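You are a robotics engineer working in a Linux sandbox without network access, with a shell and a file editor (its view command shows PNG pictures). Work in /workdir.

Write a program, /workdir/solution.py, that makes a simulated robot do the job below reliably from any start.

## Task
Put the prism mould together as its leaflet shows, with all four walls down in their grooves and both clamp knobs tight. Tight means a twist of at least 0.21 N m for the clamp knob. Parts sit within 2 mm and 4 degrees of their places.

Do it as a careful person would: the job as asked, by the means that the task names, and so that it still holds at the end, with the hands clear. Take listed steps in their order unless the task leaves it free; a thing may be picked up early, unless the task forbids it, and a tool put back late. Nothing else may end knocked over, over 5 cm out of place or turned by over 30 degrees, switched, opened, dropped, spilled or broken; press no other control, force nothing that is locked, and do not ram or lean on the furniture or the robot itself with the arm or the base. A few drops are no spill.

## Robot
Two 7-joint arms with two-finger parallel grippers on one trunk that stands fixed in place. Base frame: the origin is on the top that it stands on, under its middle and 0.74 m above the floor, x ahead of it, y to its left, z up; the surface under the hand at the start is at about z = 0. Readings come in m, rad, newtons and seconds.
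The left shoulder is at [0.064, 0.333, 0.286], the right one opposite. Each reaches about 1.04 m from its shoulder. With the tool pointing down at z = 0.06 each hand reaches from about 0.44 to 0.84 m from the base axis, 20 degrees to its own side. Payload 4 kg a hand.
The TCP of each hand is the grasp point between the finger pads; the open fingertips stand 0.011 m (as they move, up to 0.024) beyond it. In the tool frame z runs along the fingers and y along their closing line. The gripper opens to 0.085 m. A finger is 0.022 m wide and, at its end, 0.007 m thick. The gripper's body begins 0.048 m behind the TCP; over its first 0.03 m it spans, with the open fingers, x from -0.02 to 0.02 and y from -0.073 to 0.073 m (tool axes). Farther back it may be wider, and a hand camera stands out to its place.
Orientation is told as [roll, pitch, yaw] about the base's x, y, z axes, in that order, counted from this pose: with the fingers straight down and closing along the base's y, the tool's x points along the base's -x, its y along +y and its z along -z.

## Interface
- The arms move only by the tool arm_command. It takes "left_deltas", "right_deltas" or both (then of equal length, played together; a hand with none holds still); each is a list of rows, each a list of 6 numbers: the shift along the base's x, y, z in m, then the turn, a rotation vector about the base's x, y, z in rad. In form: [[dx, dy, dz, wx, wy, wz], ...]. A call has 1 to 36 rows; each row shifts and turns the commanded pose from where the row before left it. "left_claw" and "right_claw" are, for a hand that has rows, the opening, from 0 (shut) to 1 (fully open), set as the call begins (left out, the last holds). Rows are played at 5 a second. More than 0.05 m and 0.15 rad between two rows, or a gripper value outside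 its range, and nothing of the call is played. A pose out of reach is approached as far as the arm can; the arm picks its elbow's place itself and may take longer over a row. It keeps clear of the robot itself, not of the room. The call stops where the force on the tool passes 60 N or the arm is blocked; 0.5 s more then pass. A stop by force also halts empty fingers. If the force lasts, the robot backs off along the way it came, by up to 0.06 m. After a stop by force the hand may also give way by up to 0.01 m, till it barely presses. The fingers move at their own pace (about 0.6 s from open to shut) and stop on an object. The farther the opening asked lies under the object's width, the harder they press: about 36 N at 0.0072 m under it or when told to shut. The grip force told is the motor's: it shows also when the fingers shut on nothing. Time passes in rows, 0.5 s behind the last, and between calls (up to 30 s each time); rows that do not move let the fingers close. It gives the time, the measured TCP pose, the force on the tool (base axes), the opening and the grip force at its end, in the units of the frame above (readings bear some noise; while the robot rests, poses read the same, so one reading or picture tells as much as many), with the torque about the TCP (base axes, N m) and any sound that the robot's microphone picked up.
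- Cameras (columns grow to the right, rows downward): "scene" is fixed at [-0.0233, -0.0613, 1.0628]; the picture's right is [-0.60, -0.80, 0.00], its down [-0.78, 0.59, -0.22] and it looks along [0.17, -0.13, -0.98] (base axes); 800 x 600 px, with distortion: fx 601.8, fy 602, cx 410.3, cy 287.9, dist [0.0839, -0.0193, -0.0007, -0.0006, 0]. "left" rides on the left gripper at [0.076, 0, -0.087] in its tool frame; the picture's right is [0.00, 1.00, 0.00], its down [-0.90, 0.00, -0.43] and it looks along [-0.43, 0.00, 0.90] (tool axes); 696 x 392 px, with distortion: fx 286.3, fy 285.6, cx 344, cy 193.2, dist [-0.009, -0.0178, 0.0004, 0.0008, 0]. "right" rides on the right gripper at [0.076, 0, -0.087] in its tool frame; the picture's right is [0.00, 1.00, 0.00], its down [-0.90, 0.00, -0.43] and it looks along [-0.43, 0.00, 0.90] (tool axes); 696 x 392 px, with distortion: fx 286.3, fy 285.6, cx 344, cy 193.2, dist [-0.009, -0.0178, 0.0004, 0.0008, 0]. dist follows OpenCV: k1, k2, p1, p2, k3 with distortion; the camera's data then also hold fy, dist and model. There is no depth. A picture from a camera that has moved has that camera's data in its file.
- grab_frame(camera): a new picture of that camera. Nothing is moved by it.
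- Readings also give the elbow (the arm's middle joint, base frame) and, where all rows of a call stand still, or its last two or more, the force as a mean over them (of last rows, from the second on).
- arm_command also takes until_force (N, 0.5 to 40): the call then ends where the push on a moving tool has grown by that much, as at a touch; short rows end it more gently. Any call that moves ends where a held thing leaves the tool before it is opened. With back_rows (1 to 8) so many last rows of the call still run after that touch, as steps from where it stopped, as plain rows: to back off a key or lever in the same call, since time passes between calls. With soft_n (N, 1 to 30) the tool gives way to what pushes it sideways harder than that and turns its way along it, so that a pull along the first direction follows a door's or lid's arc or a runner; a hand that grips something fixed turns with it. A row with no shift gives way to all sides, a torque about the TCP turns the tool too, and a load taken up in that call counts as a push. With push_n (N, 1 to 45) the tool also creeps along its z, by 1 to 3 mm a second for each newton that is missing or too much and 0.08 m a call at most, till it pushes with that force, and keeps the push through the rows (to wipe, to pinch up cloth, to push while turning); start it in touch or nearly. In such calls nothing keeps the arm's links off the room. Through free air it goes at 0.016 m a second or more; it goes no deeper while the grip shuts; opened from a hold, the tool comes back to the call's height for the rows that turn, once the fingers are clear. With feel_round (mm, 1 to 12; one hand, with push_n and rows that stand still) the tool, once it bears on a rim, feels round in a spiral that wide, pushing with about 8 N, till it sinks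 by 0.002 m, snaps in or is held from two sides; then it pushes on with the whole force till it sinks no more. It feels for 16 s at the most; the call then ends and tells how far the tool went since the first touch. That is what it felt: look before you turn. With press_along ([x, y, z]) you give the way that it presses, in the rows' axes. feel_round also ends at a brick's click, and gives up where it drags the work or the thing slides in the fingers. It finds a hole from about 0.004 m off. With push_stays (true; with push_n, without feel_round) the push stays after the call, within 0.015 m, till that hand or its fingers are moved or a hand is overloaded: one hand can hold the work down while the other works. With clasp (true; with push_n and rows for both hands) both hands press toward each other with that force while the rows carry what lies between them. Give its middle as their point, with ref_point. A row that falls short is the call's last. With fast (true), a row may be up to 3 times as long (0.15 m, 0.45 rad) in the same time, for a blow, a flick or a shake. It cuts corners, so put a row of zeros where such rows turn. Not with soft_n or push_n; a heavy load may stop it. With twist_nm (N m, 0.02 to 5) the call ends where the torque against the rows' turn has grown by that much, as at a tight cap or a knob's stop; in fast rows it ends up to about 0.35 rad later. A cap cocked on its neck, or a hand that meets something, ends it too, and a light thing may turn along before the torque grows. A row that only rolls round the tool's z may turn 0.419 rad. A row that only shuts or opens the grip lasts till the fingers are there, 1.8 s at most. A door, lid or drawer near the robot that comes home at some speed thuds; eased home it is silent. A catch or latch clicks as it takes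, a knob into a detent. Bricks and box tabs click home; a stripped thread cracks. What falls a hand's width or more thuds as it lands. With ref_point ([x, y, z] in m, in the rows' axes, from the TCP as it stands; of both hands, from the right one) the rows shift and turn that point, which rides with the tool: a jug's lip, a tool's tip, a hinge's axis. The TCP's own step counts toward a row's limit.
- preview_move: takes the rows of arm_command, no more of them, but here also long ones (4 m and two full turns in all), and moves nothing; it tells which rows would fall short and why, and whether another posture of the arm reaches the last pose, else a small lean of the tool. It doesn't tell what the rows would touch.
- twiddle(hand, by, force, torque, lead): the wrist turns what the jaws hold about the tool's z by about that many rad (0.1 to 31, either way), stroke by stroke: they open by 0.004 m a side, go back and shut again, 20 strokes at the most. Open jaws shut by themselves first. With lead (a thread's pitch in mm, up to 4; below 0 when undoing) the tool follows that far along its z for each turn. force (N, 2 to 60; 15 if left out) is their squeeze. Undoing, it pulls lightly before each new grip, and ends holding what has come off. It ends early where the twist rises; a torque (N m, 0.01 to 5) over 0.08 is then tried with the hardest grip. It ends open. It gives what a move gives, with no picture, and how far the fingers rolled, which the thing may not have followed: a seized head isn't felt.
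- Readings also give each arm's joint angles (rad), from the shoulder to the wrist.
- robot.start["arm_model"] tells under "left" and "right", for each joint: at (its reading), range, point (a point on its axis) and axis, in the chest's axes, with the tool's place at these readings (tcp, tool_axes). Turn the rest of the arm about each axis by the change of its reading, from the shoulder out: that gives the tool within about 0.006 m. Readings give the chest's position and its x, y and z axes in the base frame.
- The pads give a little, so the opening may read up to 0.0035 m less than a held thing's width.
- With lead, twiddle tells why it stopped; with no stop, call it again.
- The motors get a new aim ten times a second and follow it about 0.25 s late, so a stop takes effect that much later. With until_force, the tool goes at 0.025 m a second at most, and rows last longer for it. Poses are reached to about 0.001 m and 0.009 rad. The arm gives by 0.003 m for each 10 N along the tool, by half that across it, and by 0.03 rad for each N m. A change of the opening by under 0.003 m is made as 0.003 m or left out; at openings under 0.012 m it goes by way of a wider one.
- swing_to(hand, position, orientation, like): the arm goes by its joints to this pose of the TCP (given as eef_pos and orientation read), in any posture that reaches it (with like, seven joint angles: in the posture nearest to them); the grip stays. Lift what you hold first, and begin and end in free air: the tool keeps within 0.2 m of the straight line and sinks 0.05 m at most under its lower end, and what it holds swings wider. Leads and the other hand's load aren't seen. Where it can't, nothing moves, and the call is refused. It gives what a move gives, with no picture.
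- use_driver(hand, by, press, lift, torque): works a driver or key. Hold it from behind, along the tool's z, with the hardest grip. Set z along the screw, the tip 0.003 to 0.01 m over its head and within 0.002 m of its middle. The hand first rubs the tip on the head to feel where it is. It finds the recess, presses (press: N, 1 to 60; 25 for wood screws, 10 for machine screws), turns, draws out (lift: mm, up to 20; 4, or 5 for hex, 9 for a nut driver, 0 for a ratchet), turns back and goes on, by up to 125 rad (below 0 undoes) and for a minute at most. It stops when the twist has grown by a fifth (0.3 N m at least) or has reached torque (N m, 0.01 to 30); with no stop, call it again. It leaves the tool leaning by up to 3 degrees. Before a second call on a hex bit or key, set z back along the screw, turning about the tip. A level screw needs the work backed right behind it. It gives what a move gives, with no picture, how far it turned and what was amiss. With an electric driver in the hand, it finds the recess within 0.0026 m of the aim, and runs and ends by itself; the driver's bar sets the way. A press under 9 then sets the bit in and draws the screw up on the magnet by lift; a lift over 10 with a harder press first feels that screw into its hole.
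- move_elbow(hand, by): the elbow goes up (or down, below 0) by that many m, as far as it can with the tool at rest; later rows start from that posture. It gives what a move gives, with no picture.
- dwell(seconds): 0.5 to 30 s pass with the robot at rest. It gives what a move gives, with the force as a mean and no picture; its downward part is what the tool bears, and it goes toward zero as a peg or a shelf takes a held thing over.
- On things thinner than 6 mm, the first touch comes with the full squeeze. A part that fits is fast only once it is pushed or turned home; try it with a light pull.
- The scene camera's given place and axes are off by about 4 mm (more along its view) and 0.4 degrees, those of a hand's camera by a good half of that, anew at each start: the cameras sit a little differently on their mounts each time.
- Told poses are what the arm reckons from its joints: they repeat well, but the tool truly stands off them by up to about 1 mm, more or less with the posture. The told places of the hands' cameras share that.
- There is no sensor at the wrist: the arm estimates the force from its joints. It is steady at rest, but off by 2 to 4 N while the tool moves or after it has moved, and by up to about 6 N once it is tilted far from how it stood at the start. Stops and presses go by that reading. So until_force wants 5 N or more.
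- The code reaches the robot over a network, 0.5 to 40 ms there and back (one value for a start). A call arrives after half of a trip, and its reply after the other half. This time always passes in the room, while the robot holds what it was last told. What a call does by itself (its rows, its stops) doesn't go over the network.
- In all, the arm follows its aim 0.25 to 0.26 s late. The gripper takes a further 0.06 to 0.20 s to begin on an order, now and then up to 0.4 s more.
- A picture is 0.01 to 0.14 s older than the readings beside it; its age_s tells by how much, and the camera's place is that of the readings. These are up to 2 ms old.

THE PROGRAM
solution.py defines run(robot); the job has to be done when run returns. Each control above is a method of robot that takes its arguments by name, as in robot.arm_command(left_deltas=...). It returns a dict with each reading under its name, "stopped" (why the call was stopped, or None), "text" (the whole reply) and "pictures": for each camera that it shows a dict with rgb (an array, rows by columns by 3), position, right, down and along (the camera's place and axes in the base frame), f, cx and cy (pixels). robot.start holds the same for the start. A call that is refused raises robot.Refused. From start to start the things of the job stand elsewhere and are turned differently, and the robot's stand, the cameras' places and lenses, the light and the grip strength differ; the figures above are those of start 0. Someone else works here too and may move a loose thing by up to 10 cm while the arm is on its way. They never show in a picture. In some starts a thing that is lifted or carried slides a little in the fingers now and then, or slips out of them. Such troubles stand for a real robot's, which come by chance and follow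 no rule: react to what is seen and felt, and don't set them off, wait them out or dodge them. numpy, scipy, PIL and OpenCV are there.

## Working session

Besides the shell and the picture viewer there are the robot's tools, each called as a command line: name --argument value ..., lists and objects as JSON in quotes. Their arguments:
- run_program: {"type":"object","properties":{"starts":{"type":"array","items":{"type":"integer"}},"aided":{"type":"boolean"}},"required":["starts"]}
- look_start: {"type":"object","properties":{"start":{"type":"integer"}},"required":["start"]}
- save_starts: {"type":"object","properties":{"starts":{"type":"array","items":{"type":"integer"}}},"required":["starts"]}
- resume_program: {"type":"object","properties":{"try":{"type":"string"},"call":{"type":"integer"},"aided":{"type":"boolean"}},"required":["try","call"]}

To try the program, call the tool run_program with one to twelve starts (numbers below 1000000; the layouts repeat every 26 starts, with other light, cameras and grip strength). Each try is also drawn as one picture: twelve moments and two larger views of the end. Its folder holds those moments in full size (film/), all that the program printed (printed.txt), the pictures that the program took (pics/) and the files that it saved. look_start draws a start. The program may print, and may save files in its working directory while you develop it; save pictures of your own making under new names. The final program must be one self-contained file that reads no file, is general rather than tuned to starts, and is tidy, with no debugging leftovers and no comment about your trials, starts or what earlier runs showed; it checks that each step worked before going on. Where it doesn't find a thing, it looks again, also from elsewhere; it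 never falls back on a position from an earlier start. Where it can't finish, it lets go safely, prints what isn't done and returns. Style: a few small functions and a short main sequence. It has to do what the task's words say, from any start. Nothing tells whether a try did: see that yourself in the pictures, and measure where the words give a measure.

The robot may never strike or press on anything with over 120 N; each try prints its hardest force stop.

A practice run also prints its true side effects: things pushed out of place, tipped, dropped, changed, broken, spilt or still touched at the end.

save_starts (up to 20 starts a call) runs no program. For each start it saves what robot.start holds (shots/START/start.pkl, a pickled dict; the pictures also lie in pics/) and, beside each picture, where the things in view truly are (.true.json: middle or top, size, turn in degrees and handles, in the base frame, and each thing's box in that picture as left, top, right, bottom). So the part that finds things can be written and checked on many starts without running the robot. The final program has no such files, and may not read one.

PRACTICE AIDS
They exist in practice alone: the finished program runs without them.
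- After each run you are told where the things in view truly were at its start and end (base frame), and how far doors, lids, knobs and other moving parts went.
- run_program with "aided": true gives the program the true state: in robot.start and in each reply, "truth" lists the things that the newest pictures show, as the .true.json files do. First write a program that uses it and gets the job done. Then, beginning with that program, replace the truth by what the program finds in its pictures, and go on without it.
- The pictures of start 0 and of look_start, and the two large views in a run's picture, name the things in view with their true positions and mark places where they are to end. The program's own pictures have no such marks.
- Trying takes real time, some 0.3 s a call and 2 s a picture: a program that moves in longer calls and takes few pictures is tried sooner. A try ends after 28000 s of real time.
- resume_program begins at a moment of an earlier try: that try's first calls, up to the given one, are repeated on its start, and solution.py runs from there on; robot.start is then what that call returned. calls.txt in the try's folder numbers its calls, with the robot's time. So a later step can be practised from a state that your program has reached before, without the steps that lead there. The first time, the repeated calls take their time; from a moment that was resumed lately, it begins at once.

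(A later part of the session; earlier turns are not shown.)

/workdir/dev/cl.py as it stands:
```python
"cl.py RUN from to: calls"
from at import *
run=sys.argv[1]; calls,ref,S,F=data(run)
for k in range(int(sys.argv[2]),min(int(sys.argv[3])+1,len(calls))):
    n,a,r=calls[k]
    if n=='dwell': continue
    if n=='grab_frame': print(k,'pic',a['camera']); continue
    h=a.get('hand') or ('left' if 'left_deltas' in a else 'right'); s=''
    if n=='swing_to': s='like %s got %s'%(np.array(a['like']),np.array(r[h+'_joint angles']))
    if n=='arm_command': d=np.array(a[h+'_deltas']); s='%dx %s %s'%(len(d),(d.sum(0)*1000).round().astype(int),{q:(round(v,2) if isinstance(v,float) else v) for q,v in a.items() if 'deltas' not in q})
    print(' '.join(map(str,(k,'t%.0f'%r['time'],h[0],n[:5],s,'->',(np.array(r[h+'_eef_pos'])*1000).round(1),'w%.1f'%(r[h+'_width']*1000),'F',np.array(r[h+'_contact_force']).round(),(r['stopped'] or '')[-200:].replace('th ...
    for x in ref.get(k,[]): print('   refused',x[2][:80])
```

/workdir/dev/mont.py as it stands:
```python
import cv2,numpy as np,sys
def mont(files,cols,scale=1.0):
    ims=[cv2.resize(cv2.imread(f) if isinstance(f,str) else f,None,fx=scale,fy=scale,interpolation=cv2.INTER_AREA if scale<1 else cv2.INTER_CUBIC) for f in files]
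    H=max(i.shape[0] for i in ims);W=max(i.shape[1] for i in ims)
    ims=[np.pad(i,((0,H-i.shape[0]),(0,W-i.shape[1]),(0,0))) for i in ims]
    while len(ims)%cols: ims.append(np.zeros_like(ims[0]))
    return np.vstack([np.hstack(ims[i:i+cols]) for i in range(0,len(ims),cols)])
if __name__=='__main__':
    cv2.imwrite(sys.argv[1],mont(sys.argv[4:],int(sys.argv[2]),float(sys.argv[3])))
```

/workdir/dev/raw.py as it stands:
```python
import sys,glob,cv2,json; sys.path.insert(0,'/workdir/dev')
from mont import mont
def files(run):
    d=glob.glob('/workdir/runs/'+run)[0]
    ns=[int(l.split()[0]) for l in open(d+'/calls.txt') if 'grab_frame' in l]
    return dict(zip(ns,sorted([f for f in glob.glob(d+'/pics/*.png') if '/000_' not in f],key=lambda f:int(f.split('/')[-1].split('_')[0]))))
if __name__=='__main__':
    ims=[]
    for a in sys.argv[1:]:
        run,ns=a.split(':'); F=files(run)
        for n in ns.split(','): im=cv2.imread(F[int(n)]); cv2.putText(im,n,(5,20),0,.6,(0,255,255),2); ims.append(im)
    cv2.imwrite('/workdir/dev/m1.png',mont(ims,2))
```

run_program --starts '[132,135,138,139,144,147,148,151,152,153,154,155]' --aided true

```text
start 132: the program ran to its end; ended at 1232 s after 459 calls; force stops 0; side effects: none; picture: runs/025_start132/film.png
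truly, at the start (base frame, m): grooved end plate middle [0.262, -0.353, 0.02], turned -77.0 degrees; grooved end plate middle [0.176, -0.572, 0.02], turned -167.0 degrees; mould wall middle [0.295, 0.229, 0.02], turned -86.0 degrees; mould wall middle [0.353, 0.041, 0.02], turned -173.0 degrees; mould wall middle [0.425, 0.187, 0.02], turned -180.0 degrees; mould wall middle [0.461, 0.064, 0.02], turned -93.0 degrees; clamp knob middle [0.402, -0.56, 0.012], turned 34.0 degrees; clamp knob middle [0.454, -0.313, 0.012], turned 23.0 degrees; prism mould leaflet middle [0.591, -0.16, 0.133], turned -89.0 degrees; knob peg block middle [0.312, -0.519, 0.013], turned -114.0 degrees; prism mould base middle [0.305, -0.12, 0.014], turned -90.0 degrees; mortar prism middle [0.65, 0.296, 0.02], turned -85.0 degrees; mortar prism middle [0.65, 0.358, 0.02], turned -92.0 degrees
truly, at the end (base frame, m): grooved end plate middle [0.306, -0.22, 0.03], turned -90.0 degrees; grooved end plate middle [0.305, -0.02, 0.03], turned 90.0 degrees; mould wall middle [0.231, -0.121, 0.03], turned -90.0 degrees; mould wall middle [0.331, -0.12, 0.03], turned 90.0 degrees; mould wall middle [0.38, -0.12, 0.03], turned 90.0 degrees; mould wall middle [0.28, -0.12, 0.03], turned -90.0 degrees; clamp knob middle [0.305, -0.015, 0.047], turned -87.0 degrees; clamp knob middle [0.305, -0.225, 0.047], turned 52.0 degrees; knob peg block middle [0.312, -0.519, 0.013], turned -114.0 degrees
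The mould is assembled and both knobs are tight. t=1232 setbacks=2

start 135: the program ran to its end; ended at 1249 s after 455 calls; force stops 0; side effects: none; picture: runs/025_start135/film.png
truly, at the start (base frame, m): grooved end plate middle [0.458, -0.453, 0.02], turned -40.0 degrees; grooved end plate middle [0.223, -0.385, 0.02], turned -61.0 degrees; mould wall middle [0.099, -0.075, 0.02], turned 70.0 degrees; mould wall middle [0.16, 0.109, 0.02], turned -108.0 degrees; mould wall middle [0.235, 0.129, 0.02], turned -100.0 degrees; mould wall middle [0.351, 0.083, 0.02], turned 157.0 degrees; clamp knob middle [0.238, -0.613, 0.012], turned -63.0 degrees; clamp knob middle [0.472, -0.249, 0.012], turned -14.0 degrees; prism mould leaflet middle [0.621, -0.14, 0.133], turned -88.0 degrees; knob peg block middle [0.305, -0.51, 0.013], turned -90.0 degrees; prism mould base middle [0.305, -0.12, 0.014], turned -90.0 degrees
truly, at the end (base frame, m): grooved end plate middle [0.305, -0.02, 0.03], turned 90.0 degrees; grooved end plate middle [0.306, -0.22, 0.03], turned -89.0 degrees; mould wall middle [0.23, -0.121, 0.03], turned 90.0 degrees; mould wall middle [0.281, -0.12, 0.03], turned -90.0 degrees; mould wall middle [0.33, -0.12, 0.03], turned -90.0 degrees; mould wall middle [0.381, -0.12, 0.03], turned 90.0 degrees; clamp knob middle [0.305, -0.225, 0.047], turned -36.0 degrees; clamp knob middle [0.305, -0.015, 0.047], turned -133.0 degrees; knob peg block middle [0.305, -0.51, 0.013], turned -90.0 degrees
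The mould is assembled and both knobs are tight. t=1249 setbacks=2

start 138: the program ran to its end; ended at 1343 s after 505 calls; force stops 0; side effects: none; picture: runs/025_start138/film.png
truly, at the start (base frame, m): grooved end plate middle [0.129, -0.191, 0.02], turned -94.0 degrees; grooved end plate middle [0.376, -0.146, 0.02], turned -72.0 degrees; mould wall middle [0.255, 0.311, 0.02], turned 108.0 degrees; mould wall middle [0.362, 0.508, 0.02], turned -4.0 degrees; mould wall middle [0.428, 0.343, 0.02], turned -108.0 degrees; mould wall middle [0.134, 0.104, 0.02], turned 85.0 degrees; clamp knob middle [0.169, -0.343, 0.012], turned -166.0 degrees; clamp knob middle [0.177, -0.263, 0.012], turned 175.0 degrees; prism mould leaflet middle [0.635, 0.12, 0.133], turned -94.0 degrees; knob peg block middle [0.305, -0.31, 0.013], turned -90.0 degrees; prism mould base middle [0.305, 0.08, 0.014], turned -90.0 degrees; mortar prism middle [0.65, 0.496, 0.02], turned -85.0 degrees; mortar prism middle [0.65, 0.558, 0.02], turned -92.0 degrees
truly, at the end (base frame, m): grooved end plate middle [0.305, -0.019, 0.03], turned -89.0 degrees; grooved end plate middle [0.305, 0.18, 0.03], turned 90.0 degrees; mould wall middle [0.281, 0.081, 0.03], turned 90.0 degrees; mould wall middle [0.331, 0.081, 0.03], turned -90.0 degrees; mould wall middle [0.381, 0.08, 0.03], turned 90.0 degrees; mould wall middle [0.231, 0.08, 0.03], turned -90.0 degrees; clamp knob middle [0.305, 0.185, 0.047], turned -131.0 degrees; clamp knob middle [0.305, -0.025, 0.047], turned -133.0 degrees
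The mould is assembled and both knobs are tight. t=1342 setbacks=6

start 139: the program ran to its end; ended at 1326 s after 500 calls; force stops 0; side effects: none; picture: runs/025_start139/film.png
truly, at the start (base frame, m): grooved end plate middle [0.335, -0.457, 0.02], turned 74.0 degrees; grooved end plate middle [0.295, -0.745, 0.02], turned -124.0 degrees; mould wall middle [0.305, 0.016, 0.02], turned -77.0 degrees; mould wall middle [0.077, -0.117, 0.02], turned 90.0 degrees; mould wall middle [0.196, 0.081, 0.02], turned -59.0 degrees; mould wall middle [0.4, 0.041, 0.02], turned -78.0 degrees; clamp knob middle [0.179, -0.598, 0.012], turned -127.0 degrees; clamp knob middle [0.429, -0.373, 0.012], turned -77.0 degrees; prism mould leaflet middle [0.598, -0.191, 0.133], turned -90.0 degrees; knob peg block middle [0.305, -0.61, 0.013], turned -90.0 degrees; mortar prism middle [0.65, 0.196, 0.02], turned -85.0 degrees; mortar prism middle [0.65, 0.258, 0.02], turned -92.0 degrees
truly, at the end (base frame, m): grooved end plate middle [0.305, -0.12, 0.03], turned 89.0 degrees; grooved end plate middle [0.305, -0.32, 0.03], turned -90.0 degrees; mould wall middle [0.38, -0.22, 0.03], turned -90.0 degrees; mould wall middle [0.231, -0.221, 0.03], turned -90.0 degrees; mould wall middle [0.28, -0.221, 0.03], turned -90.0 degrees; mould wall middle [0.331, -0.22, 0.03], turned -90.0 degrees; clamp knob middle [0.305, -0.325, 0.047], turned -129.0 degrees; clamp knob middle [0.305, -0.115, 0.047], turned -174.0 degrees; knob peg block middle [0.305, -0.61, 0.013], turned -90.0 degrees
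The mould is assembled and both knobs are tight. t=1325 setbacks=3

start 144: the program ran to its end; ended at 1101 s after 383 calls; force stops 0; side effects: none; picture: runs/025_start144/film.png
truly, at the start (base frame, m): grooved end plate middle [0.279, -0.211, 0.02], turned 82.0 degrees; grooved end plate middle [0.29, -0.322, 0.02], turned -103.0 degrees; mould wall middle [0.426, 0.219, 0.02], turned 92.0 degrees; mould wall middle [0.129, -0.007, 0.02], turned 86.0 degrees; mould wall middle [0.359, 0.258, 0.02], turned 115.0 degrees; mould wall middle [0.234, 0.2, 0.02], turned 42.0 degrees; clamp knob middle [0.192, -0.421, 0.012], turned 163.0 degrees; clamp knob middle [0.138, -0.127, 0.012], turned 124.0 degrees; prism mould leaflet middle [0.591, -0.11, 0.133], turned -93.0 degrees; knob peg block middle [0.305, -0.41, 0.013], turned -90.0 degrees; prism mould base middle [0.305, -0.02, 0.014], turned -90.0 degrees
truly, at the end (base frame, m): grooved end plate middle [0.305, -0.12, 0.03], turned -90.0 degrees; grooved end plate middle [0.305, 0.08, 0.03], turned 90.0 degrees; mould wall middle [0.38, -0.021, 0.03], turned 90.0 degrees; mould wall middle [0.23, -0.02, 0.03], turned 90.0 degrees; mould wall middle [0.33, -0.019, 0.03], turned 90.0 degrees; mould wall middle [0.28, -0.02, 0.03], turned -90.0 degrees; clamp knob middle [0.305, 0.085, 0.047], turned 52.0 degrees; clamp knob middle [0.305, -0.125, 0.047], turned 136.0 degrees
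The mould is assembled and both knobs are tight. t=1101 setbacks=0

start 147: the program ran to its end; ended at 1124 s after 396 calls; force stops 0; side effects: none; picture: runs/025_start147/film.png
truly, at the start (base frame, m): grooved end plate middle [0.339, 0.02, 0.02], turned -21.0 degrees; grooved end plate middle [0.545, 0.16, 0.02], turned 95.0 degrees; mould wall middle [0.708, 0.259, 0.02], turned -71.0 degrees; mould wall middle [0.843, 0.107, 0.02], turned 124.0 degrees; mould wall middle [0.635, -0.155, 0.02], turned 18.0 degrees; mould wall middle [0.793, -0.104, 0.02], turned 53.0 degrees; clamp knob middle [0.172, 0.119, 0.012], turned 172.0 degrees; clamp knob middle [0.099, -0.024, 0.012], turned -162.0 degrees; prism mould base middle [0.58, -0.005, 0.014], turned 180.0 degrees; prism mould leaflet middle [0.643, -0.329, 0.133], turned 177.0 degrees; knob peg block middle [0.232, 0.049, 0.013], turned 179.0 degrees
truly, at the end (base frame, m): grooved end plate middle [0.68, -0.005, 0.03], turned 0.0 degrees; grooved end plate middle [0.48, -0.005, 0.03], turned -179.0 degrees; mould wall middle [0.581, -0.08, 0.03], turned -180.0 degrees; mould wall middle [0.58, 0.069, 0.03], turned 0.0 degrees; mould wall middle [0.58, -0.03, 0.03], turned 0.0 degrees; mould wall middle [0.579, 0.02, 0.03], turned 180.0 degrees; clamp knob middle [0.475, -0.005, 0.047], turned 53.0 degrees; clamp knob middle [0.685, -0.005, 0.047], turned 53.0 degrees
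The mould is assembled and both knobs are tight. t=1123 setbacks=0

start 148: the program ran to its end; ended at 1172 s after 403 calls; force stops 0; side effects: none; picture: runs/025_start148/film.png
truly, at the start (base frame, m): grooved end plate middle [0.273, -0.488, 0.02], turned 119.0 degrees; grooved end plate middle [0.398, -0.394, 0.02], turned 3.0 degrees; mould wall middle [0.018, -0.087, 0.02], turned 10.0 degrees; mould wall middle [0.188, 0.006, 0.02], turned -77.0 degrees; mould wall middle [0.405, -0.195, 0.02], turned -79.0 degrees; mould wall middle [0.386, 0.049, 0.02], turned -34.0 degrees; clamp knob middle [0.256, -0.745, 0.012], turned -130.0 degrees; clamp knob middle [0.402, -0.623, 0.012], turned 5.0 degrees; prism mould leaflet middle [0.545, -0.304, 0.133], turned -89.0 degrees; mortar prism middle [0.6, 0.146, 0.02], turned -85.0 degrees; mortar prism middle [0.6, 0.208, 0.02], turned -92.0 degrees; mortar prism middle [0.6, 0.27, 0.02], turned -87.0 degrees; knob peg block middle [0.255, -0.66, 0.013], turned -90.0 degrees
truly, at the end (base frame, m): grooved end plate middle [0.255, -0.37, 0.03], turned -90.0 degrees; grooved end plate middle [0.255, -0.17, 0.03], turned 89.0 degrees; mould wall middle [0.18, -0.271, 0.03], turned -90.0 degrees; mould wall middle [0.23, -0.271, 0.03], turned -90.0 degrees; mould wall middle [0.33, -0.27, 0.03], turned -90.0 degrees; mould wall middle [0.28, -0.27, 0.03], turned 90.0 degrees; clamp knob middle [0.255, -0.165, 0.047], turned 1.0 degrees; clamp knob middle [0.255, -0.375, 0.047], turned -172.0 degrees; knob peg block middle [0.255, -0.66, 0.013], turned -90.0 degrees
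The mould is assembled and both knobs are tight. t=1172 setbacks=0

start 151: the program ran to its end; ended at 1159 s after 415 calls; force stops 0; side effects: none; picture: runs/025_start151/film.png
truly, at the start (base frame, m): grooved end plate middle [0.212, -0.444, 0.02], turned 66.0 degrees; grooved end plate middle [0.488, -0.499, 0.02], turned -96.0 degrees; mould wall middle [0.165, -0.164, 0.02], turned -78.0 degrees; mould wall middle [0.277, 0.136, 0.02], turned -61.0 degrees; mould wall middle [0.222, -0.01, 0.02], turned -163.0 degrees; mould wall middle [0.405, 0.055, 0.02], turned -134.0 degrees; clamp knob middle [0.18, -0.534, 0.012], turned 79.0 degrees; clamp knob middle [0.454, -0.321, 0.012], turned -9.0 degrees; prism mould leaflet middle [0.629, -0.132, 0.133], turned -96.0 degrees; knob peg block middle [0.305, -0.61, 0.013], turned -90.0 degrees; mortar prism middle [0.65, 0.196, 0.02], turned -85.0 degrees; mortar prism middle [0.65, 0.258, 0.02], turned -92.0 degrees; prism mould base middle [0.305, -0.22, 0.014], turned -90.0 degrees
truly, at the end (base frame, m): grooved end plate middle [0.305, -0.32, 0.03], turned -90.0 degrees; grooved end plate middle [0.305, -0.12, 0.03], turned 90.0 degrees; mould wall middle [0.33, -0.219, 0.03], turned -90.0 degrees; mould wall middle [0.23, -0.22, 0.03], turned -90.0 degrees; mould wall middle [0.28, -0.22, 0.03], turned -90.0 degrees; mould wall middle [0.38, -0.219, 0.03], turned -90.0 degrees; clamp knob middle [0.305, -0.115, 0.047], turned 53.0 degrees; clamp knob middle [0.305, -0.325, 0.047], turned 146.0 degrees; knob peg block middle [0.305, -0.61, 0.013], turned -90.0 degrees
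The mould is assembled and both knobs are tight. t=1159 setbacks=0

start 152: the program ran to its end; ended at 1176 s after 405 calls; force stops 0; side effects: none; picture: runs/025_start152/film.png
truly, at the start (base frame, m): grooved end plate middle [0.047, -0.209, 0.02], turned -103.0 degrees; grooved end plate middle [0.224, 0.066, 0.02], turned 169.0 degrees; mould wall middle [0.71, -0.121, 0.02], turned -12.0 degrees; mould wall middle [0.861, -0.126, 0.02], turned 100.0 degrees; mould wall middle [0.72, 0.192, 0.02], turned 116.0 degrees; mould wall middle [0.741, 0.046, 0.02], turned 155.0 degrees; clamp knob middle [0.296, -0.08, 0.012], turned -87.0 degrees; clamp knob middle [0.209, -0.103, 0.012], turned -108.0 degrees; prism mould leaflet middle [0.58, -0.31, 0.133], turned 170.0 degrees; prism mould base middle [0.48, -0.005, 0.014], turned 180.0 degrees
truly, at the end (base frame, m): grooved end plate middle [0.38, -0.005, 0.03], turned -179.0 degrees; grooved end plate middle [0.58, -0.005, 0.03], turned 0.0 degrees; mould wall middle [0.48, 0.02, 0.03], turned 0.0 degrees; mould wall middle [0.48, 0.07, 0.03], turned 180.0 degrees; mould wall middle [0.48, -0.08, 0.03], turned 0.0 degrees; mould wall middle [0.48, -0.03, 0.03], turned 0.0 degrees; clamp knob middle [0.585, -0.005, 0.047], turned 95.0 degrees; clamp knob middle [0.375, -0.005, 0.047], turned -84.0 degrees
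The mould is assembled and both knobs are tight. t=1176 setbacks=1

start 153: the program ran to its end; ended at 1101 s after 388 calls; force stops 0; side effects: none; picture: runs/025_start153/film.png
truly, at the start (base frame, m): grooved end plate middle [0.355, -0.414, 0.02], turned 81.0 degrees; grooved end plate middle [0.387, -0.498, 0.02], turned 80.0 degrees; mould wall middle [0.063, -0.1, 0.02], turned -176.0 degrees; mould wall middle [0.174, 0.031, 0.02], turned -139.0 degrees; mould wall middle [0.3, 0.062, 0.02], turned -86.0 degrees; mould wall middle [0.371, 0.016, 0.02], turned -90.0 degrees; clamp knob middle [0.168, -0.654, 0.012], turned 178.0 degrees; clamp knob middle [0.305, -0.681, 0.012], turned -31.0 degrees; prism mould base middle [0.305, -0.22, 0.014], turned -90.0 degrees; prism mould leaflet middle [0.605, -0.181, 0.133], turned -91.0 degrees; knob peg block middle [0.305, -0.61, 0.013], turned -90.0 degrees; mortar prism middle [0.65, 0.196, 0.02], turned -85.0 degrees
truly, at the end (base frame, m): grooved end plate middle [0.305, -0.32, 0.03], turned -90.0 degrees; grooved end plate middle [0.305, -0.12, 0.03], turned 89.0 degrees; mould wall middle [0.231, -0.22, 0.03], turned -90.0 degrees; mould wall middle [0.281, -0.22, 0.03], turned -90.0 degrees; mould wall middle [0.331, -0.22, 0.03], turned -90.0 degrees; mould wall middle [0.381, -0.22, 0.03], turned -90.0 degrees; clamp knob middle [0.305, -0.325, 0.047], turned -172.0 degrees; clamp knob middle [0.305, -0.115, 0.047], turned 137.0 degrees; knob peg block middle [0.305, -0.61, 0.013], turned -90.0 degrees
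The mould is assembled and both knobs are tight. t=1101 setbacks=0

start 154: the program ran to its end; ended at 1379 s after 516 calls; force stops 0; side effects: none; picture: runs/025_start154/film.png
truly, at the start (base frame, m): grooved end plate middle [0.29, -0.438, 0.02], turned 89.0 degrees; grooved end plate middle [0.352, -0.556, 0.02], turned -117.0 degrees; mould wall middle [0.409, 0.073, 0.02], turned 27.0 degrees; mould wall middle [0.217, -0.003, 0.02], turned 135.0 degrees; mould wall middle [0.073, 0.08, 0.02], turned 94.0 degrees; mould wall middle [0.035, -0.15, 0.02], turned -92.0 degrees; clamp knob middle [0.315, -0.737, 0.012], turned -105.0 degrees; clamp knob middle [0.189, -0.522, 0.012], turned -147.0 degrees; prism mould leaflet middle [0.503, -0.234, 0.133], turned -87.0 degrees; mortar prism middle [0.6, 0.146, 0.02], turned -85.0 degrees; mortar prism middle [0.6, 0.208, 0.02], turned -92.0 degrees; knob peg block middle [0.221, -0.707, 0.013], turned -96.0 degrees; prism mould base middle [0.255, -0.27, 0.014], turned -90.0 degrees; mortar prism middle [0.6, 0.27, 0.02], turned -87.0 degrees
truly, at the end (base frame, m): grooved end plate middle [0.256, -0.171, 0.03], turned 89.0 degrees; grooved end plate middle [0.255, -0.37, 0.03], turned -90.0 degrees; mould wall middle [0.33, -0.271, 0.03], turned 90.0 degrees; mould wall middle [0.28, -0.271, 0.03], turned -90.0 degrees; mould wall middle [0.23, -0.271, 0.03], turned 90.0 degrees; mould wall middle [0.181, -0.27, 0.03], turned 90.0 degrees; clamp knob middle [0.255, -0.375, 0.047], turned 142.0 degrees; clamp knob middle [0.255, -0.165, 0.047], turned 53.0 degrees; knob peg block middle [0.221, -0.707, 0.013], turned -96.0 degrees
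The mould is assembled and both knobs are tight. t=1378 setbacks=3

start 155: the program ran to its end; ended at 1235 s after 456 calls; force stops 0; side effects: none; picture: runs/025_start155/film.png
truly, at the start (base frame, m): grooved end plate middle [0.256, -0.436, 0.02], turned -62.0 degrees; grooved end plate middle [0.423, -0.179, 0.02], turned 159.0 degrees; mould wall middle [0.449, 0.189, 0.02], turned 79.0 degrees; mould wall middle [0.237, 0.458, 0.02], turned -74.0 degrees; mould wall middle [0.363, 0.316, 0.02], turned -98.0 degrees; mould wall middle [0.088, 0.11, 0.02], turned -79.0 degrees; clamp knob middle [0.181, -0.177, 0.012], turned 133.0 degrees; clamp knob middle [0.178, -0.322, 0.012], turned -153.0 degrees; prism mould leaflet middle [0.629, -0.018, 0.133], turned -98.0 degrees; prism mould base middle [0.305, 0.08, 0.014], turned -90.0 degrees; knob peg block middle [0.305, -0.31, 0.013], turned -90.0 degrees
truly, at the end (base frame, m): grooved end plate middle [0.305, -0.02, 0.03], turned -90.0 degrees; grooved end plate middle [0.305, 0.179, 0.03], turned 89.0 degrees; mould wall middle [0.38, 0.079, 0.03], turned 90.0 degrees; mould wall middle [0.23, 0.081, 0.03], turned -90.0 degrees; mould wall middle [0.33, 0.08, 0.03], turned 90.0 degrees; mould wall middle [0.28, 0.079, 0.03], turned -90.0 degrees; clamp knob middle [0.305, -0.025, 0.047], turned 134.0 degrees; clamp knob middle [0.305, 0.185, 0.047], turned 5.0 degrees
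The mould is assembled and both knobs are tight. t=1235 setbacks=2
```

```bash
cd /workdir/dev && ./sb 025; mkdir -p ../keep && cp -r ../src ../keep/src025
```

```text
== 025_start132
240 left arm did not get there: stopped (left hand): held thing left tool |317 left arm was stopped: stopped in row 5 (left hand): held thing left tool |459 The mould is assembled and both knobs are tight.
== 025_start135
325 clamp knob lies otherwise than was thought. x2 |455 The mould is assembled and both knobs are tight.
== 025_start138
195 left arm did not get there: stopped (left hand): held thing left tool |208 wall is not where it was. |217 wall lies otherwise than was thought. |244 wall did not go in. x2 |385 right arm was stopped: it fell short. |505 The mould is assembled and both knobs are tight.
== 025_start139
250 wall did not go in. |307 clamp knob lies otherwise than was thought. x2 |500 The mould is assembled and both knobs are tight.
== 025_start144
383 The mould is assembled and both knobs are tight.
== 025_start147
396 The mould is assembled and both knobs are tight.
== 025_start148
402 The mould is assembled and both knobs are tight.
== 025_start151
415 The mould is assembled and both knobs are tight.
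== 025_start152
113 end plate is not where it was. |405 The mould is assembled and both knobs are tight.
== 025_start153
388 The mould is assembled and both knobs are tight.
== 025_start154
228 wall did not go in. |370 clamp knob is not where it was. |444 clamp knob lies otherwise than was thought. |516 The mould is assembled and both knobs are tight.
== 025_start155
112 right arm was stopped: stopped in row 5 (right hand): held thing left tool |264 left arm did not get there: stopped (left hand): held thing left tool |456 The mould is assembled and both knobs are tight.
```

View /workdir/runs/025_start138/film.png

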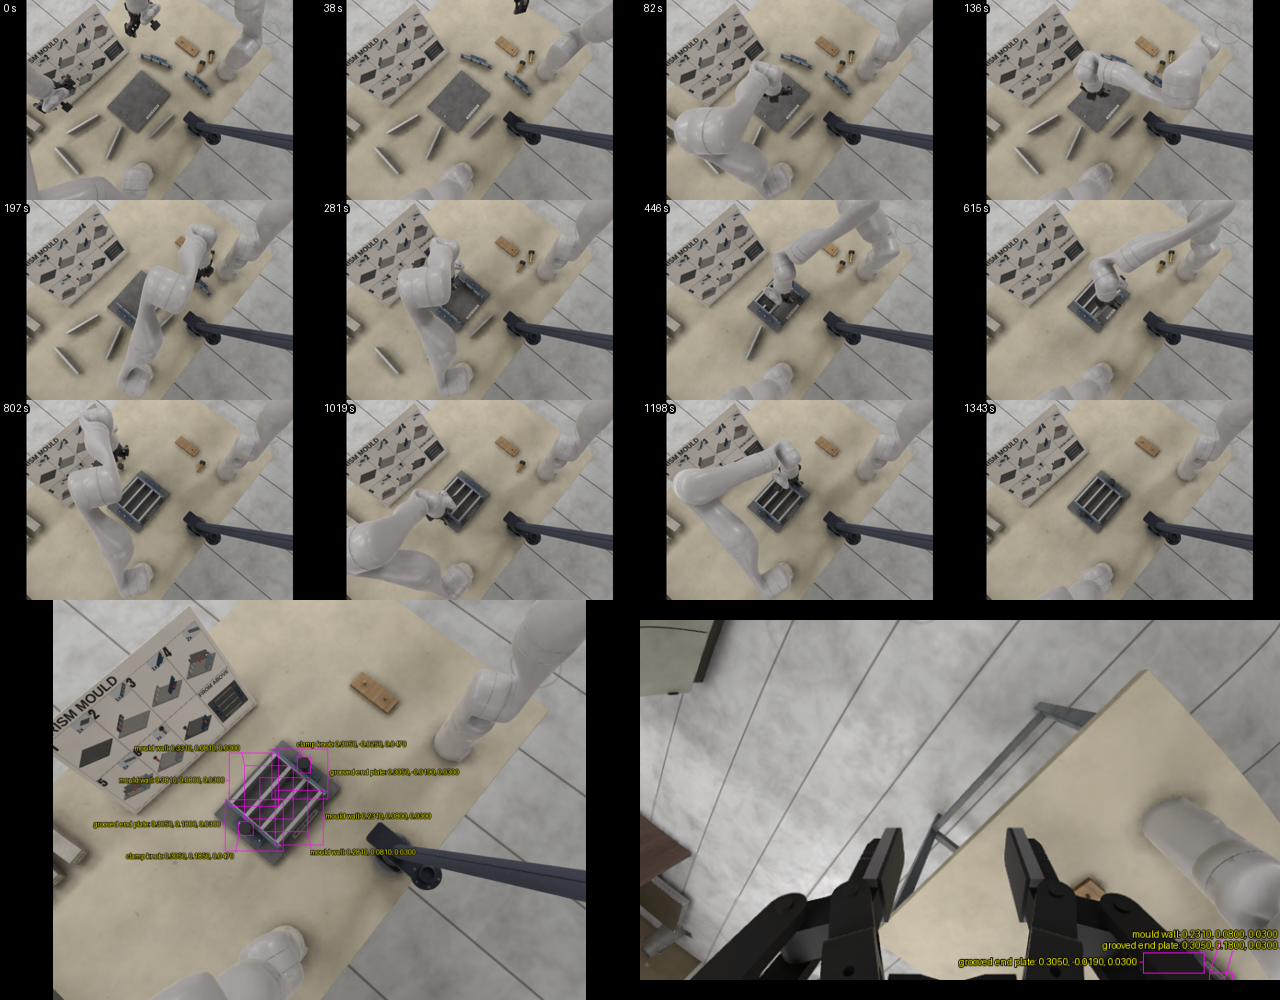

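```bash
cd /workdir/dev && ./lg 025_start138 222 310 | cut -c1-175; echo; ./lg 025_start139 228 252 | cut -c1-175; echo; ./lg 025_start154 205 236 | cut -c1-175
```

```text
223 423 confirm 0.62 wall at [225.3 77.5 69.7] yaw -94.4 tilt 4.6 | err [-0.7 0.5 19.7] yaw 85.0 tilt 15
227 429 confirm 0.60 wall at [224.8 72.3 68.4] yaw -94.2 tilt 2.5 | err [-1.2 -4.7 18.4] yaw 85.0 tilt 15
230 437 width 0.0099 29.8
233 439 inspect [-15.73 -0.01 1.14 -1.21 -146.95 -0.47] 0.0099 wall at [223.8 59.3 190.6] yaw -94.3 tilt 6.3 | err [-2.2 -16.7 18.6] yaw 85.0 tilt 15
236 441 inspect [14.39 0.35 8.21 0.86 -226.34 2.69] 0.0099 wall at [280.8 98.3 143.3] yaw -90.1 tilt 12.9 | err [-0.2 -0.7 7.3] yaw 90.0 tilt 9
240 447 inspect [0.05 -0.04 0.01 -0.05 -0.03 1.19] 0.0099 wall at [279.9 79.7 77.6] yaw -90.0 tilt 0.1 | err [-0.1 -2.3 7.6] yaw 90.0 tilt 4
240 447 base 0.51 base at [305. 79.8 5.1] yaw -90.0 tilt 0.0 | err [0. -0.2 -8.8] yaw -90.0 tilt 0
244 466 touch [-0.22 -0.88 37.59 4.42 1.66 -1.49] [0.8 -0.8 0.4]
244 466 !! Trying again: the wall did not go in.
248 473 inspect [2.57 0.04 -4.54 -0.24 93.38 -0.17] 0.0099 wall at [280. 79.9 181.7] yaw -90.0 tilt 5.4 | err [-0. -5.1 10.7] yaw 90.0 tilt 14
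252 479 inspect [-0.01 0.01 0. 0.01 0.04 0.2 ] 0.0099 wall at [559.9 -280.3 109.4] yaw -147.9 tilt 0.1 | err [-3.1 -2.3 11.4] yaw 32.0 tilt 9
255 484 touch [-0.18 -0.27 24.36 -2.04 5.98 -3.8 ] [1.3 -0.9 -0.2]
255 484 let go [559.57 -280.39 12.31] [0. 0. 0. -0. 0. 0.]
256 485 take right wall [255.11 312.09 20. ] grasp 0 tilt 12 [1.21 0.99 -0. 1.16 -0.18 0.83 -2.36]
263 504 confirm 0.71 wall at [254.5 310.8 20. ] yaw 108.2 tilt 0.0 | err [-0.5 -0.2 -0. ] yaw 108.0 tilt 0
267 510 confirm 0.78 wall at [254.2 311.1 20. ] yaw 108.1 tilt 0.0 | err [-0.8 0.1 -0. ] yaw 108.0 tilt 0
270 516 width 0.0099 30.0
273 518 inspect [0.95 -0.01 -0.11 0.23 0.4 2.49] 0.0099 wall at [253.8 310.9 106.5] yaw 108.0 tilt 0.3 | err [-0.2 -0.1 -0.5] yaw 108.0 tilt 0
276 522 inspect [0.06 -0.05 -0.07 0.05 0.86 0.6 ] 0.0099 wall at [280.2 79.5 152.8] yaw 90.0 tilt 0.2 | err [-0.8 -0.5 -0.2] yaw 90.0 tilt 0
280 527 inspect [0.24 -0.02 -0.04 0.3 0.31 -0.06] 0.0099 wall at [280.1 79.7 77.6] yaw 90.0 tilt 0.2 | err [-0.9 -0.3 0.6] yaw 90.0 tilt 0
280 527 base 0.62 base at [305. 79.8 5.2] yaw -90.0 tilt 0.0 | err [0. -0.2 -8.8] yaw -90.0 tilt 0
284 548 touch [-0.24 0.22 12.57 1.43 0.08 -0.7 ] [-0.2 -0.7 -0.4]
284 548 inserted [-0.24 0.22 0.57 1.43 0.08 -0.7 ] [-0.2 -0.7 -0.4]
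284 548 let go [280.05 79.79 10. ] [-0.24 0.22 0.57 1.43 0.08 -0.7 ]
288 554 take right wall [559.69 -280.35 32.31] grasp 41 tilt 0 [0.09 0.75 -0. 1.64 0. 0.75 -2.68]
293 564 confirm 0.75 wall at [563.9 -277.9 32.3] yaw -147.8 tilt 13.0 | err [1.9 1.1 12.3] yaw 32.0 tilt 0
297 571 confirm 0.71 wall at [563.3 -278. 29.6] yaw -147.6 tilt 10.7 | err [1.3 1. 9.6] yaw 32.0 tilt 0
300 577 width 0.0099 29.6
303 579 inspect [3.49 0.1 2.04 0.27 54.6 -0.57] 0.0099 wall at [560.8 -279.1 114.6] yaw -147.5 tilt 13.8 | err [-1.2 -0.1 7.6] yaw 32.0 tilt 0
307 584 inspect [0.44 0.06 -0.01 0.02 0.38 2.08] 0.0099 wall at [230.3 79.3 152.9] yaw -90.1 tilt 0.1 | err [-0.7 -2.7 7.9] yaw 90.0 tilt 14

231 437 confirm 0.85 wall at [76.5 -116.8 20. ] yaw 89.7 tilt 0.0 | err [-0.5 0.2 0. ] yaw 90.0 tilt 0
235 444 width 0.0099 27.8
238 446 inspect [1.97 0. 2.36 -0.84 41.43 -1.46] 0.0099 wall at [106.4 -117.8 104.1] yaw 89.7 tilt 2.5 | err [0.4 -0.8 -2.9] yaw 90.0 tilt 0
242 451 inspect [-0.33 0.02 0.01 -0.02 -0.49 1.68] 0.0099 wall at [230.8 -220.6 152.9] yaw 90.6 tilt 0.1 | err [-0.2 -0.6 -2.1] yaw 91.0 tilt 3
246 456 inspect [-0.1 0.11 -1.61 0.1 -3.49 0.33] 0.0099 wall at [231. -220.6 79.1] yaw 90.6 tilt 0.2 | err [-0. -0.6 -0.9] yaw 91.0 tilt 2
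246 456 base 0.39 base at [305.1 -220. 5.1] yaw -89.9 tilt 0.0 | err [0.1 0. -8.8] yaw -90.0 tilt 0
250 474 touch [-0.41 -0.08 45.42 11.56 -3.16 -1.73] [0.4 0.9 -5.3]
250 474 !! Trying again: the wall did not go in.

207 409 confirm 0.85 wall at [34.7 -149.6 20. ] yaw 88.2 tilt 0.0 | err [-0.3 0.4 0. ] yaw -92.0 tilt 0
211 417 width 0.0099 26.3
214 419 inspect [1.38 -0.24 2.09 -0.62 35.96 0.19] 0.0099 wall at [-35.6 -150.1 99.8] yaw 88.1 tilt 2.1 | err [-0.6 -0.1 -2.2] yaw -92.0 tilt 0
220 432 inspect [0.03 0.14 -0.02 0.09 0.67 -0.46] 0.0099 wall at [229.5 -269.9 153.4] yaw 89.9 tilt 0.3 | err [-0.5 -0.9 -2.6] yaw -90.0 tilt 2
224 437 inspect [0.08 0.1 -0.03 0.08 0.23 -0.38] 0.0099 wall at [229.3 -269.7 78.4] yaw 89.9 tilt 0.1 | err [-0.7 -0.7 -2.6] yaw -90.0 tilt 2
224 437 base 0.70 base at [255. -269.9 5.2] yaw -90.3 tilt 0.0 | err [-0. 0.1 -8.8] yaw -90.0 tilt 0
228 456 touch [-0.42 1.3 28.45 7.13 -2.6 -0.94] [-1.1 -3.1 -2.8]
228 456 !! Trying again: the wall did not go in.
232 464 inspect [5.33 0.14 1.43 1.47 41.94 -1.44] 0.0099 wall at [229.3 -273.8 165.8] yaw 89.6 tilt 2.3 | err [-0.7 -4.8 -5.2] yaw -90.0 tilt 14
236 471 inspect [-2.02 0.13 5.15 1.46 -18.48 -0.79] 0.0099 wall at [378.5 221.2 103.9] yaw 132.6 tilt 1.0 | err [0.5 -1.8 -10.1] yaw -48.0 tilt 16
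```

```bash
cd /workdir/dev && ./lg 025_start135 290 350 | cut -c1-175; echo; ./lg 025_start139 298 330 | cut -c1-175; echo; ./lg 025_start154 420 455 | cut -c1-175; python3 cl.py 025_start138 378 388
```

```text
290 555 width 0.0296 31.2
293 557 inspect [-0.09 0.08 -0.02 0.09 0.24 -0.23] 0.0296 clamp knob at [439.8 237.9 117.8] yaw 145.8 tilt 0.1 | err [-0.2 -0.1 -0.2] yaw -56.0 tilt 0
296 561 inspect [-0.07 0.03 -0. 0.14 0.09 -0.24] 0.0296 clamp knob at [305. 15. 141.1] yaw 90.2 tilt 0.2 | err [-0. -0. 0.1] yaw -111.0 tilt 0
301 567 inspect [-0.01 -0.02 0.01 0.15 -0.02 -0.29] 0.0296 clamp knob at [305.4 -15. 66.1] yaw 90.3 tilt 0.2 | err [0.4 -0. 0.1] yaw -111.0 tilt 0
301 567 base 0.46 base at [305.6 -119.8 5.2] yaw -89.8 tilt 0.0 | err [0.6 0.2 -8.8] yaw -90.0 tilt 0
303 570 touch [-0.18 0.09 19.61 -2.3 -1.4 0.16] [0.7 -0.2 0.9]
303 570 inserted [-0.18 0.09 -0. -2.3 -1.4 0.16] [0.7 -0.2 0.9]
303 570 let go [305.2 -14.8 23.61] [-0.18 0.09 -0. -2.3 -1.4 0.16]
306 634 twiddle 15.708 None [305.2 -14.8 88.5] [-0.009, 0.002, -1.562]
308 694 twiddle 12.566 None [305.1 -15.3 85.8] [-0.001, 0.005, -1.569]
310 757 twiddle 9.634 the twist at the wrist rose to the torque asked for [304.8 -15.1 83.6] [-0.002, -0.018, 1.269]
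312 769 twiddle 0.017 the twist at the wrist rose to the torque asked for [304.7 -15.4 83.4] [-0.002, -0.017, 1.225]
314 771 take right clamp knob [238.25 -612.85 12.85] grasp 11 tilt 37 [0.18 0.93 0.78 2.21 0.02 0.41 -1.92]
321 791 confirm 0.74 clamp knob at [238. -612.7 12.8] yaw 136.5 tilt 81.0 | err [-0. 0.3 0.8] yaw -63.0 tilt 81
325 798 confirm 0.77 clamp knob at [237. -614. 7.9] yaw -46.0 tilt 85.8 | err [-1. -1. -4.1] yaw -63.0 tilt 81
325 798 !! Trying again: the clamp knob lies otherwise than was thought.
326 804 take right clamp knob [237.04 -614.02 7.9 ] grasp 71 tilt 14 [-1.03 0.71 -0. 1.97 -0.01 0.71 0.28]
332 816 confirm 0.75 clamp knob at [238. -613. 12.8] yaw 135.7 tilt 81.0 | err [-0. -0. 0.8] yaw -63.0 tilt 81
336 824 confirm 0.75 clamp knob at [237.9 -613.1 12.8] yaw 136.5 tilt 81.0 | err [-0.1 -0.1 0.8] yaw -63.0 tilt 81
339 831 width 0.062 28.5
342 833 inspect [0.05 0.46 0.02 -0.17 -0. 0.14] 0.062 clamp knob at [237.6 -612.4 99.7] yaw -133.6 tilt 80.9 | err [-0.4 0.6 0.7] yaw -63.0 tilt 81
347 844 inspect [0.05 0.2 0.02 -0.04 -0. -0.22] 0.062 clamp knob at [493.9 163.9 102. ] yaw 29.0 tilt 80.8 | err [-0.1 -0.1 0. ] yaw 101.0 tilt 81
350 852 touch [0.37 0.5 11.68 0.66 4.79 3.01] [-1.3 0.5 -0.1]
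350 852 let go [520.22 180.59 7.25] [0. 0. 0. 0. -0. -0.]

303 590 confirm 0.79 clamp knob at [178.6 -599.3 12.8] yaw 73.1 tilt 81.0 | err [-0.4 -1.3 0.8] yaw -127.0 tilt 81
307 596 confirm 0.78 clamp knob at [177.3 -598.5 7.1] yaw -133.8 tilt 85.8 | err [-1.7 -0.5 -4.9] yaw -127.0 tilt 81
307 596 !! Trying again: the clamp knob lies otherwise than was thought.
308 602 take right clamp knob [431.84 -372.47 12.85] grasp 13 tilt 25 [0.08 0.86 -0. 1.64 0.23 1.05 -2.81]
313 609 confirm 0.67 clamp knob at [430.4 -374. 12.8] yaw 123.7 tilt 81.0 | err [1.4 -1. 0.8] yaw -77.0 tilt 81
317 617 confirm 0.78 clamp knob at [430.1 -373.3 12.8] yaw 123.8 tilt 81.0 | err [1.1 -0.3 0.8] yaw -77.0 tilt 81
320 624 width 0.0295 22.9
323 626 inspect [0.04 -0.09 0. 0.01 0.01 -0.05] 0.0295 clamp knob at [430.8 -373.7 100. ] yaw -146.1 tilt 81.1 | err [0.8 -0.7 1. ] yaw -77.0 tilt 81
327 642 inspect [-0.02 -0.03 -0. -0.02 0.08 0.25] 0.0295 clamp knob at [539.6 80.1 119.4] yaw 174.5 tilt 0.1 | err [-0.4 2.1 1.4] yaw -163.0 tilt 0
330 648 touch [-0.01 0.19 13.17 0.79 1.73 -3.21] [-3.9 1.3 3.5]
330 648 let go [539.87 80.2 1.15] [0. 0. 0. -0. 0. -0.]

420 848 inspect [0.01 -0.02 0.01 0.07 -0.04 0.06] 0.0296 clamp knob at [256.1 -165.7 66.2] yaw 89.5 tilt 0.2 | err [0.1 -0.7 0.2] yaw 67.0 tilt 0
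420 848 base 0.48 base at [255. -270.4 5.2] yaw -90.2 tilt 0.0 | err [0. -0.4 -8.8] yaw -90.0 tilt 0
422 851 touch [-0.81 -0.12 19.63 -2.04 -2.45 -4.44] [-1.7 -1.6 0.7]
422 851 inserted [-0.81 -0.12 0. -2.04 -2.45 -4.44] [-1.7 -1.6 0.7]
422 851 let go [255.4 -165.37 23.63] [-0.81 -0.12 0. -2.04 -2.45 -4.44]
425 919 twiddle 17.802 None [255.1 -164.7 89.6] [0.003, 0.01, -0.532]
427 979 twiddle 12.566 None [255.9 -165.2 87.3] [0.009, 0.0, -0.532]
429 1032 twiddle 7.226 the twist at the wrist rose to the torque asked for [255.5 -165. 85.8] [-0.002, -0.003, 2.313]
431 1044 twiddle 0.017 the twist at the wrist rose to the torque asked for [255.3 -164.6 85.9] [-0.002, -0.005, 2.112]
433 1046 take right clamp knob [209.96 70.49 19.62] grasp 19 tilt 7 [1.34 0.7 -0. 1.89 0.19 0.62 -1.38]
439 1055 confirm 0.53 clamp knob at [210.8 70. 18.4] yaw 140.8 tilt 85.6 | err [2.8 1. 6.4] yaw 75.0 tilt 81
444 1062 confirm 0.76 clamp knob at [208.1 68.8 12.8] yaw -85.3 tilt 81.0 | err [0.1 -0.2 0.8] yaw 75.0 tilt 81
444 1062 !! Trying again: the clamp knob lies otherwise than was thought.
445 1068 take left clamp knob [208.06 68.81 12.85] grasp 13 tilt 25 [1.61 0.64 0. 2.42 1.26 0.45 -2.93]
453 1088 confirm 0.78 clamp knob at [207.8 68.7 12.2] yaw -85.1 tilt 80.7 | err [-0.2 -0.3 0.2] yaw 75.0 tilt 81
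378 pic right
379 t752 r swing like [-0.98 0.66 -0.79 1.95 0.31 1.27 1.96] got [-0.98 0.66 -0.78 1.95 0.3 1.27 1.97] -> [276.6 -423.8 141.8] w29.7 F [-1. 0. 3.] 
380 t754 r swing like [-0.56 0.57 -0.57 1.61 0.31 1.54 1.65] got [-0.55 0.58 -0.56 1.61 0.3 1.54 1.66] -> [377.5 -422.9 213.9] w29.7 F [1. 2. 2.] 
381 t757 r swing like [0.18 0.89 -0.28 1.1 0.38 1.76 1.17] got [0.17 0.89 -0.3 1.1 0.4 1.76 1.16] -> [511.5 -256.8 179.3] w29.7 F [0. -1. 2.] 
382 t759 r swing like [0.92 1.2 0.01 0.58 0.46 1.98 0.69] got [0.92 1.2 -0.02 0.59 0.48 1.98 0.68] -> [479.5 10.7 152. ] w29.7 F [0. -0. 2.] 
384 pic right
385 t762 r arm_c 4x [7 5 1 -69 27 -369] {'until_force': 10} -> [481.2 12.4 152.5] w29.7 F [1. 1. 2.] 
386 t763 l swing like [-1.3 0.05 0. 1.55 0. 1.4 0.31] got [-1.1 0.04 0.21 1.55 -0.01 1.4 0.32] -> [162.6 695.3 391.3] w29.7 F [0. -2. -1.] 
388 pic right
```

```bash
cd /workdir/dev && OMP_NUM_THREADS=1 python3 at.py 025_start138:293,303,307,240 025_start139:238 025_start154:214
```

```text
(no output)
```

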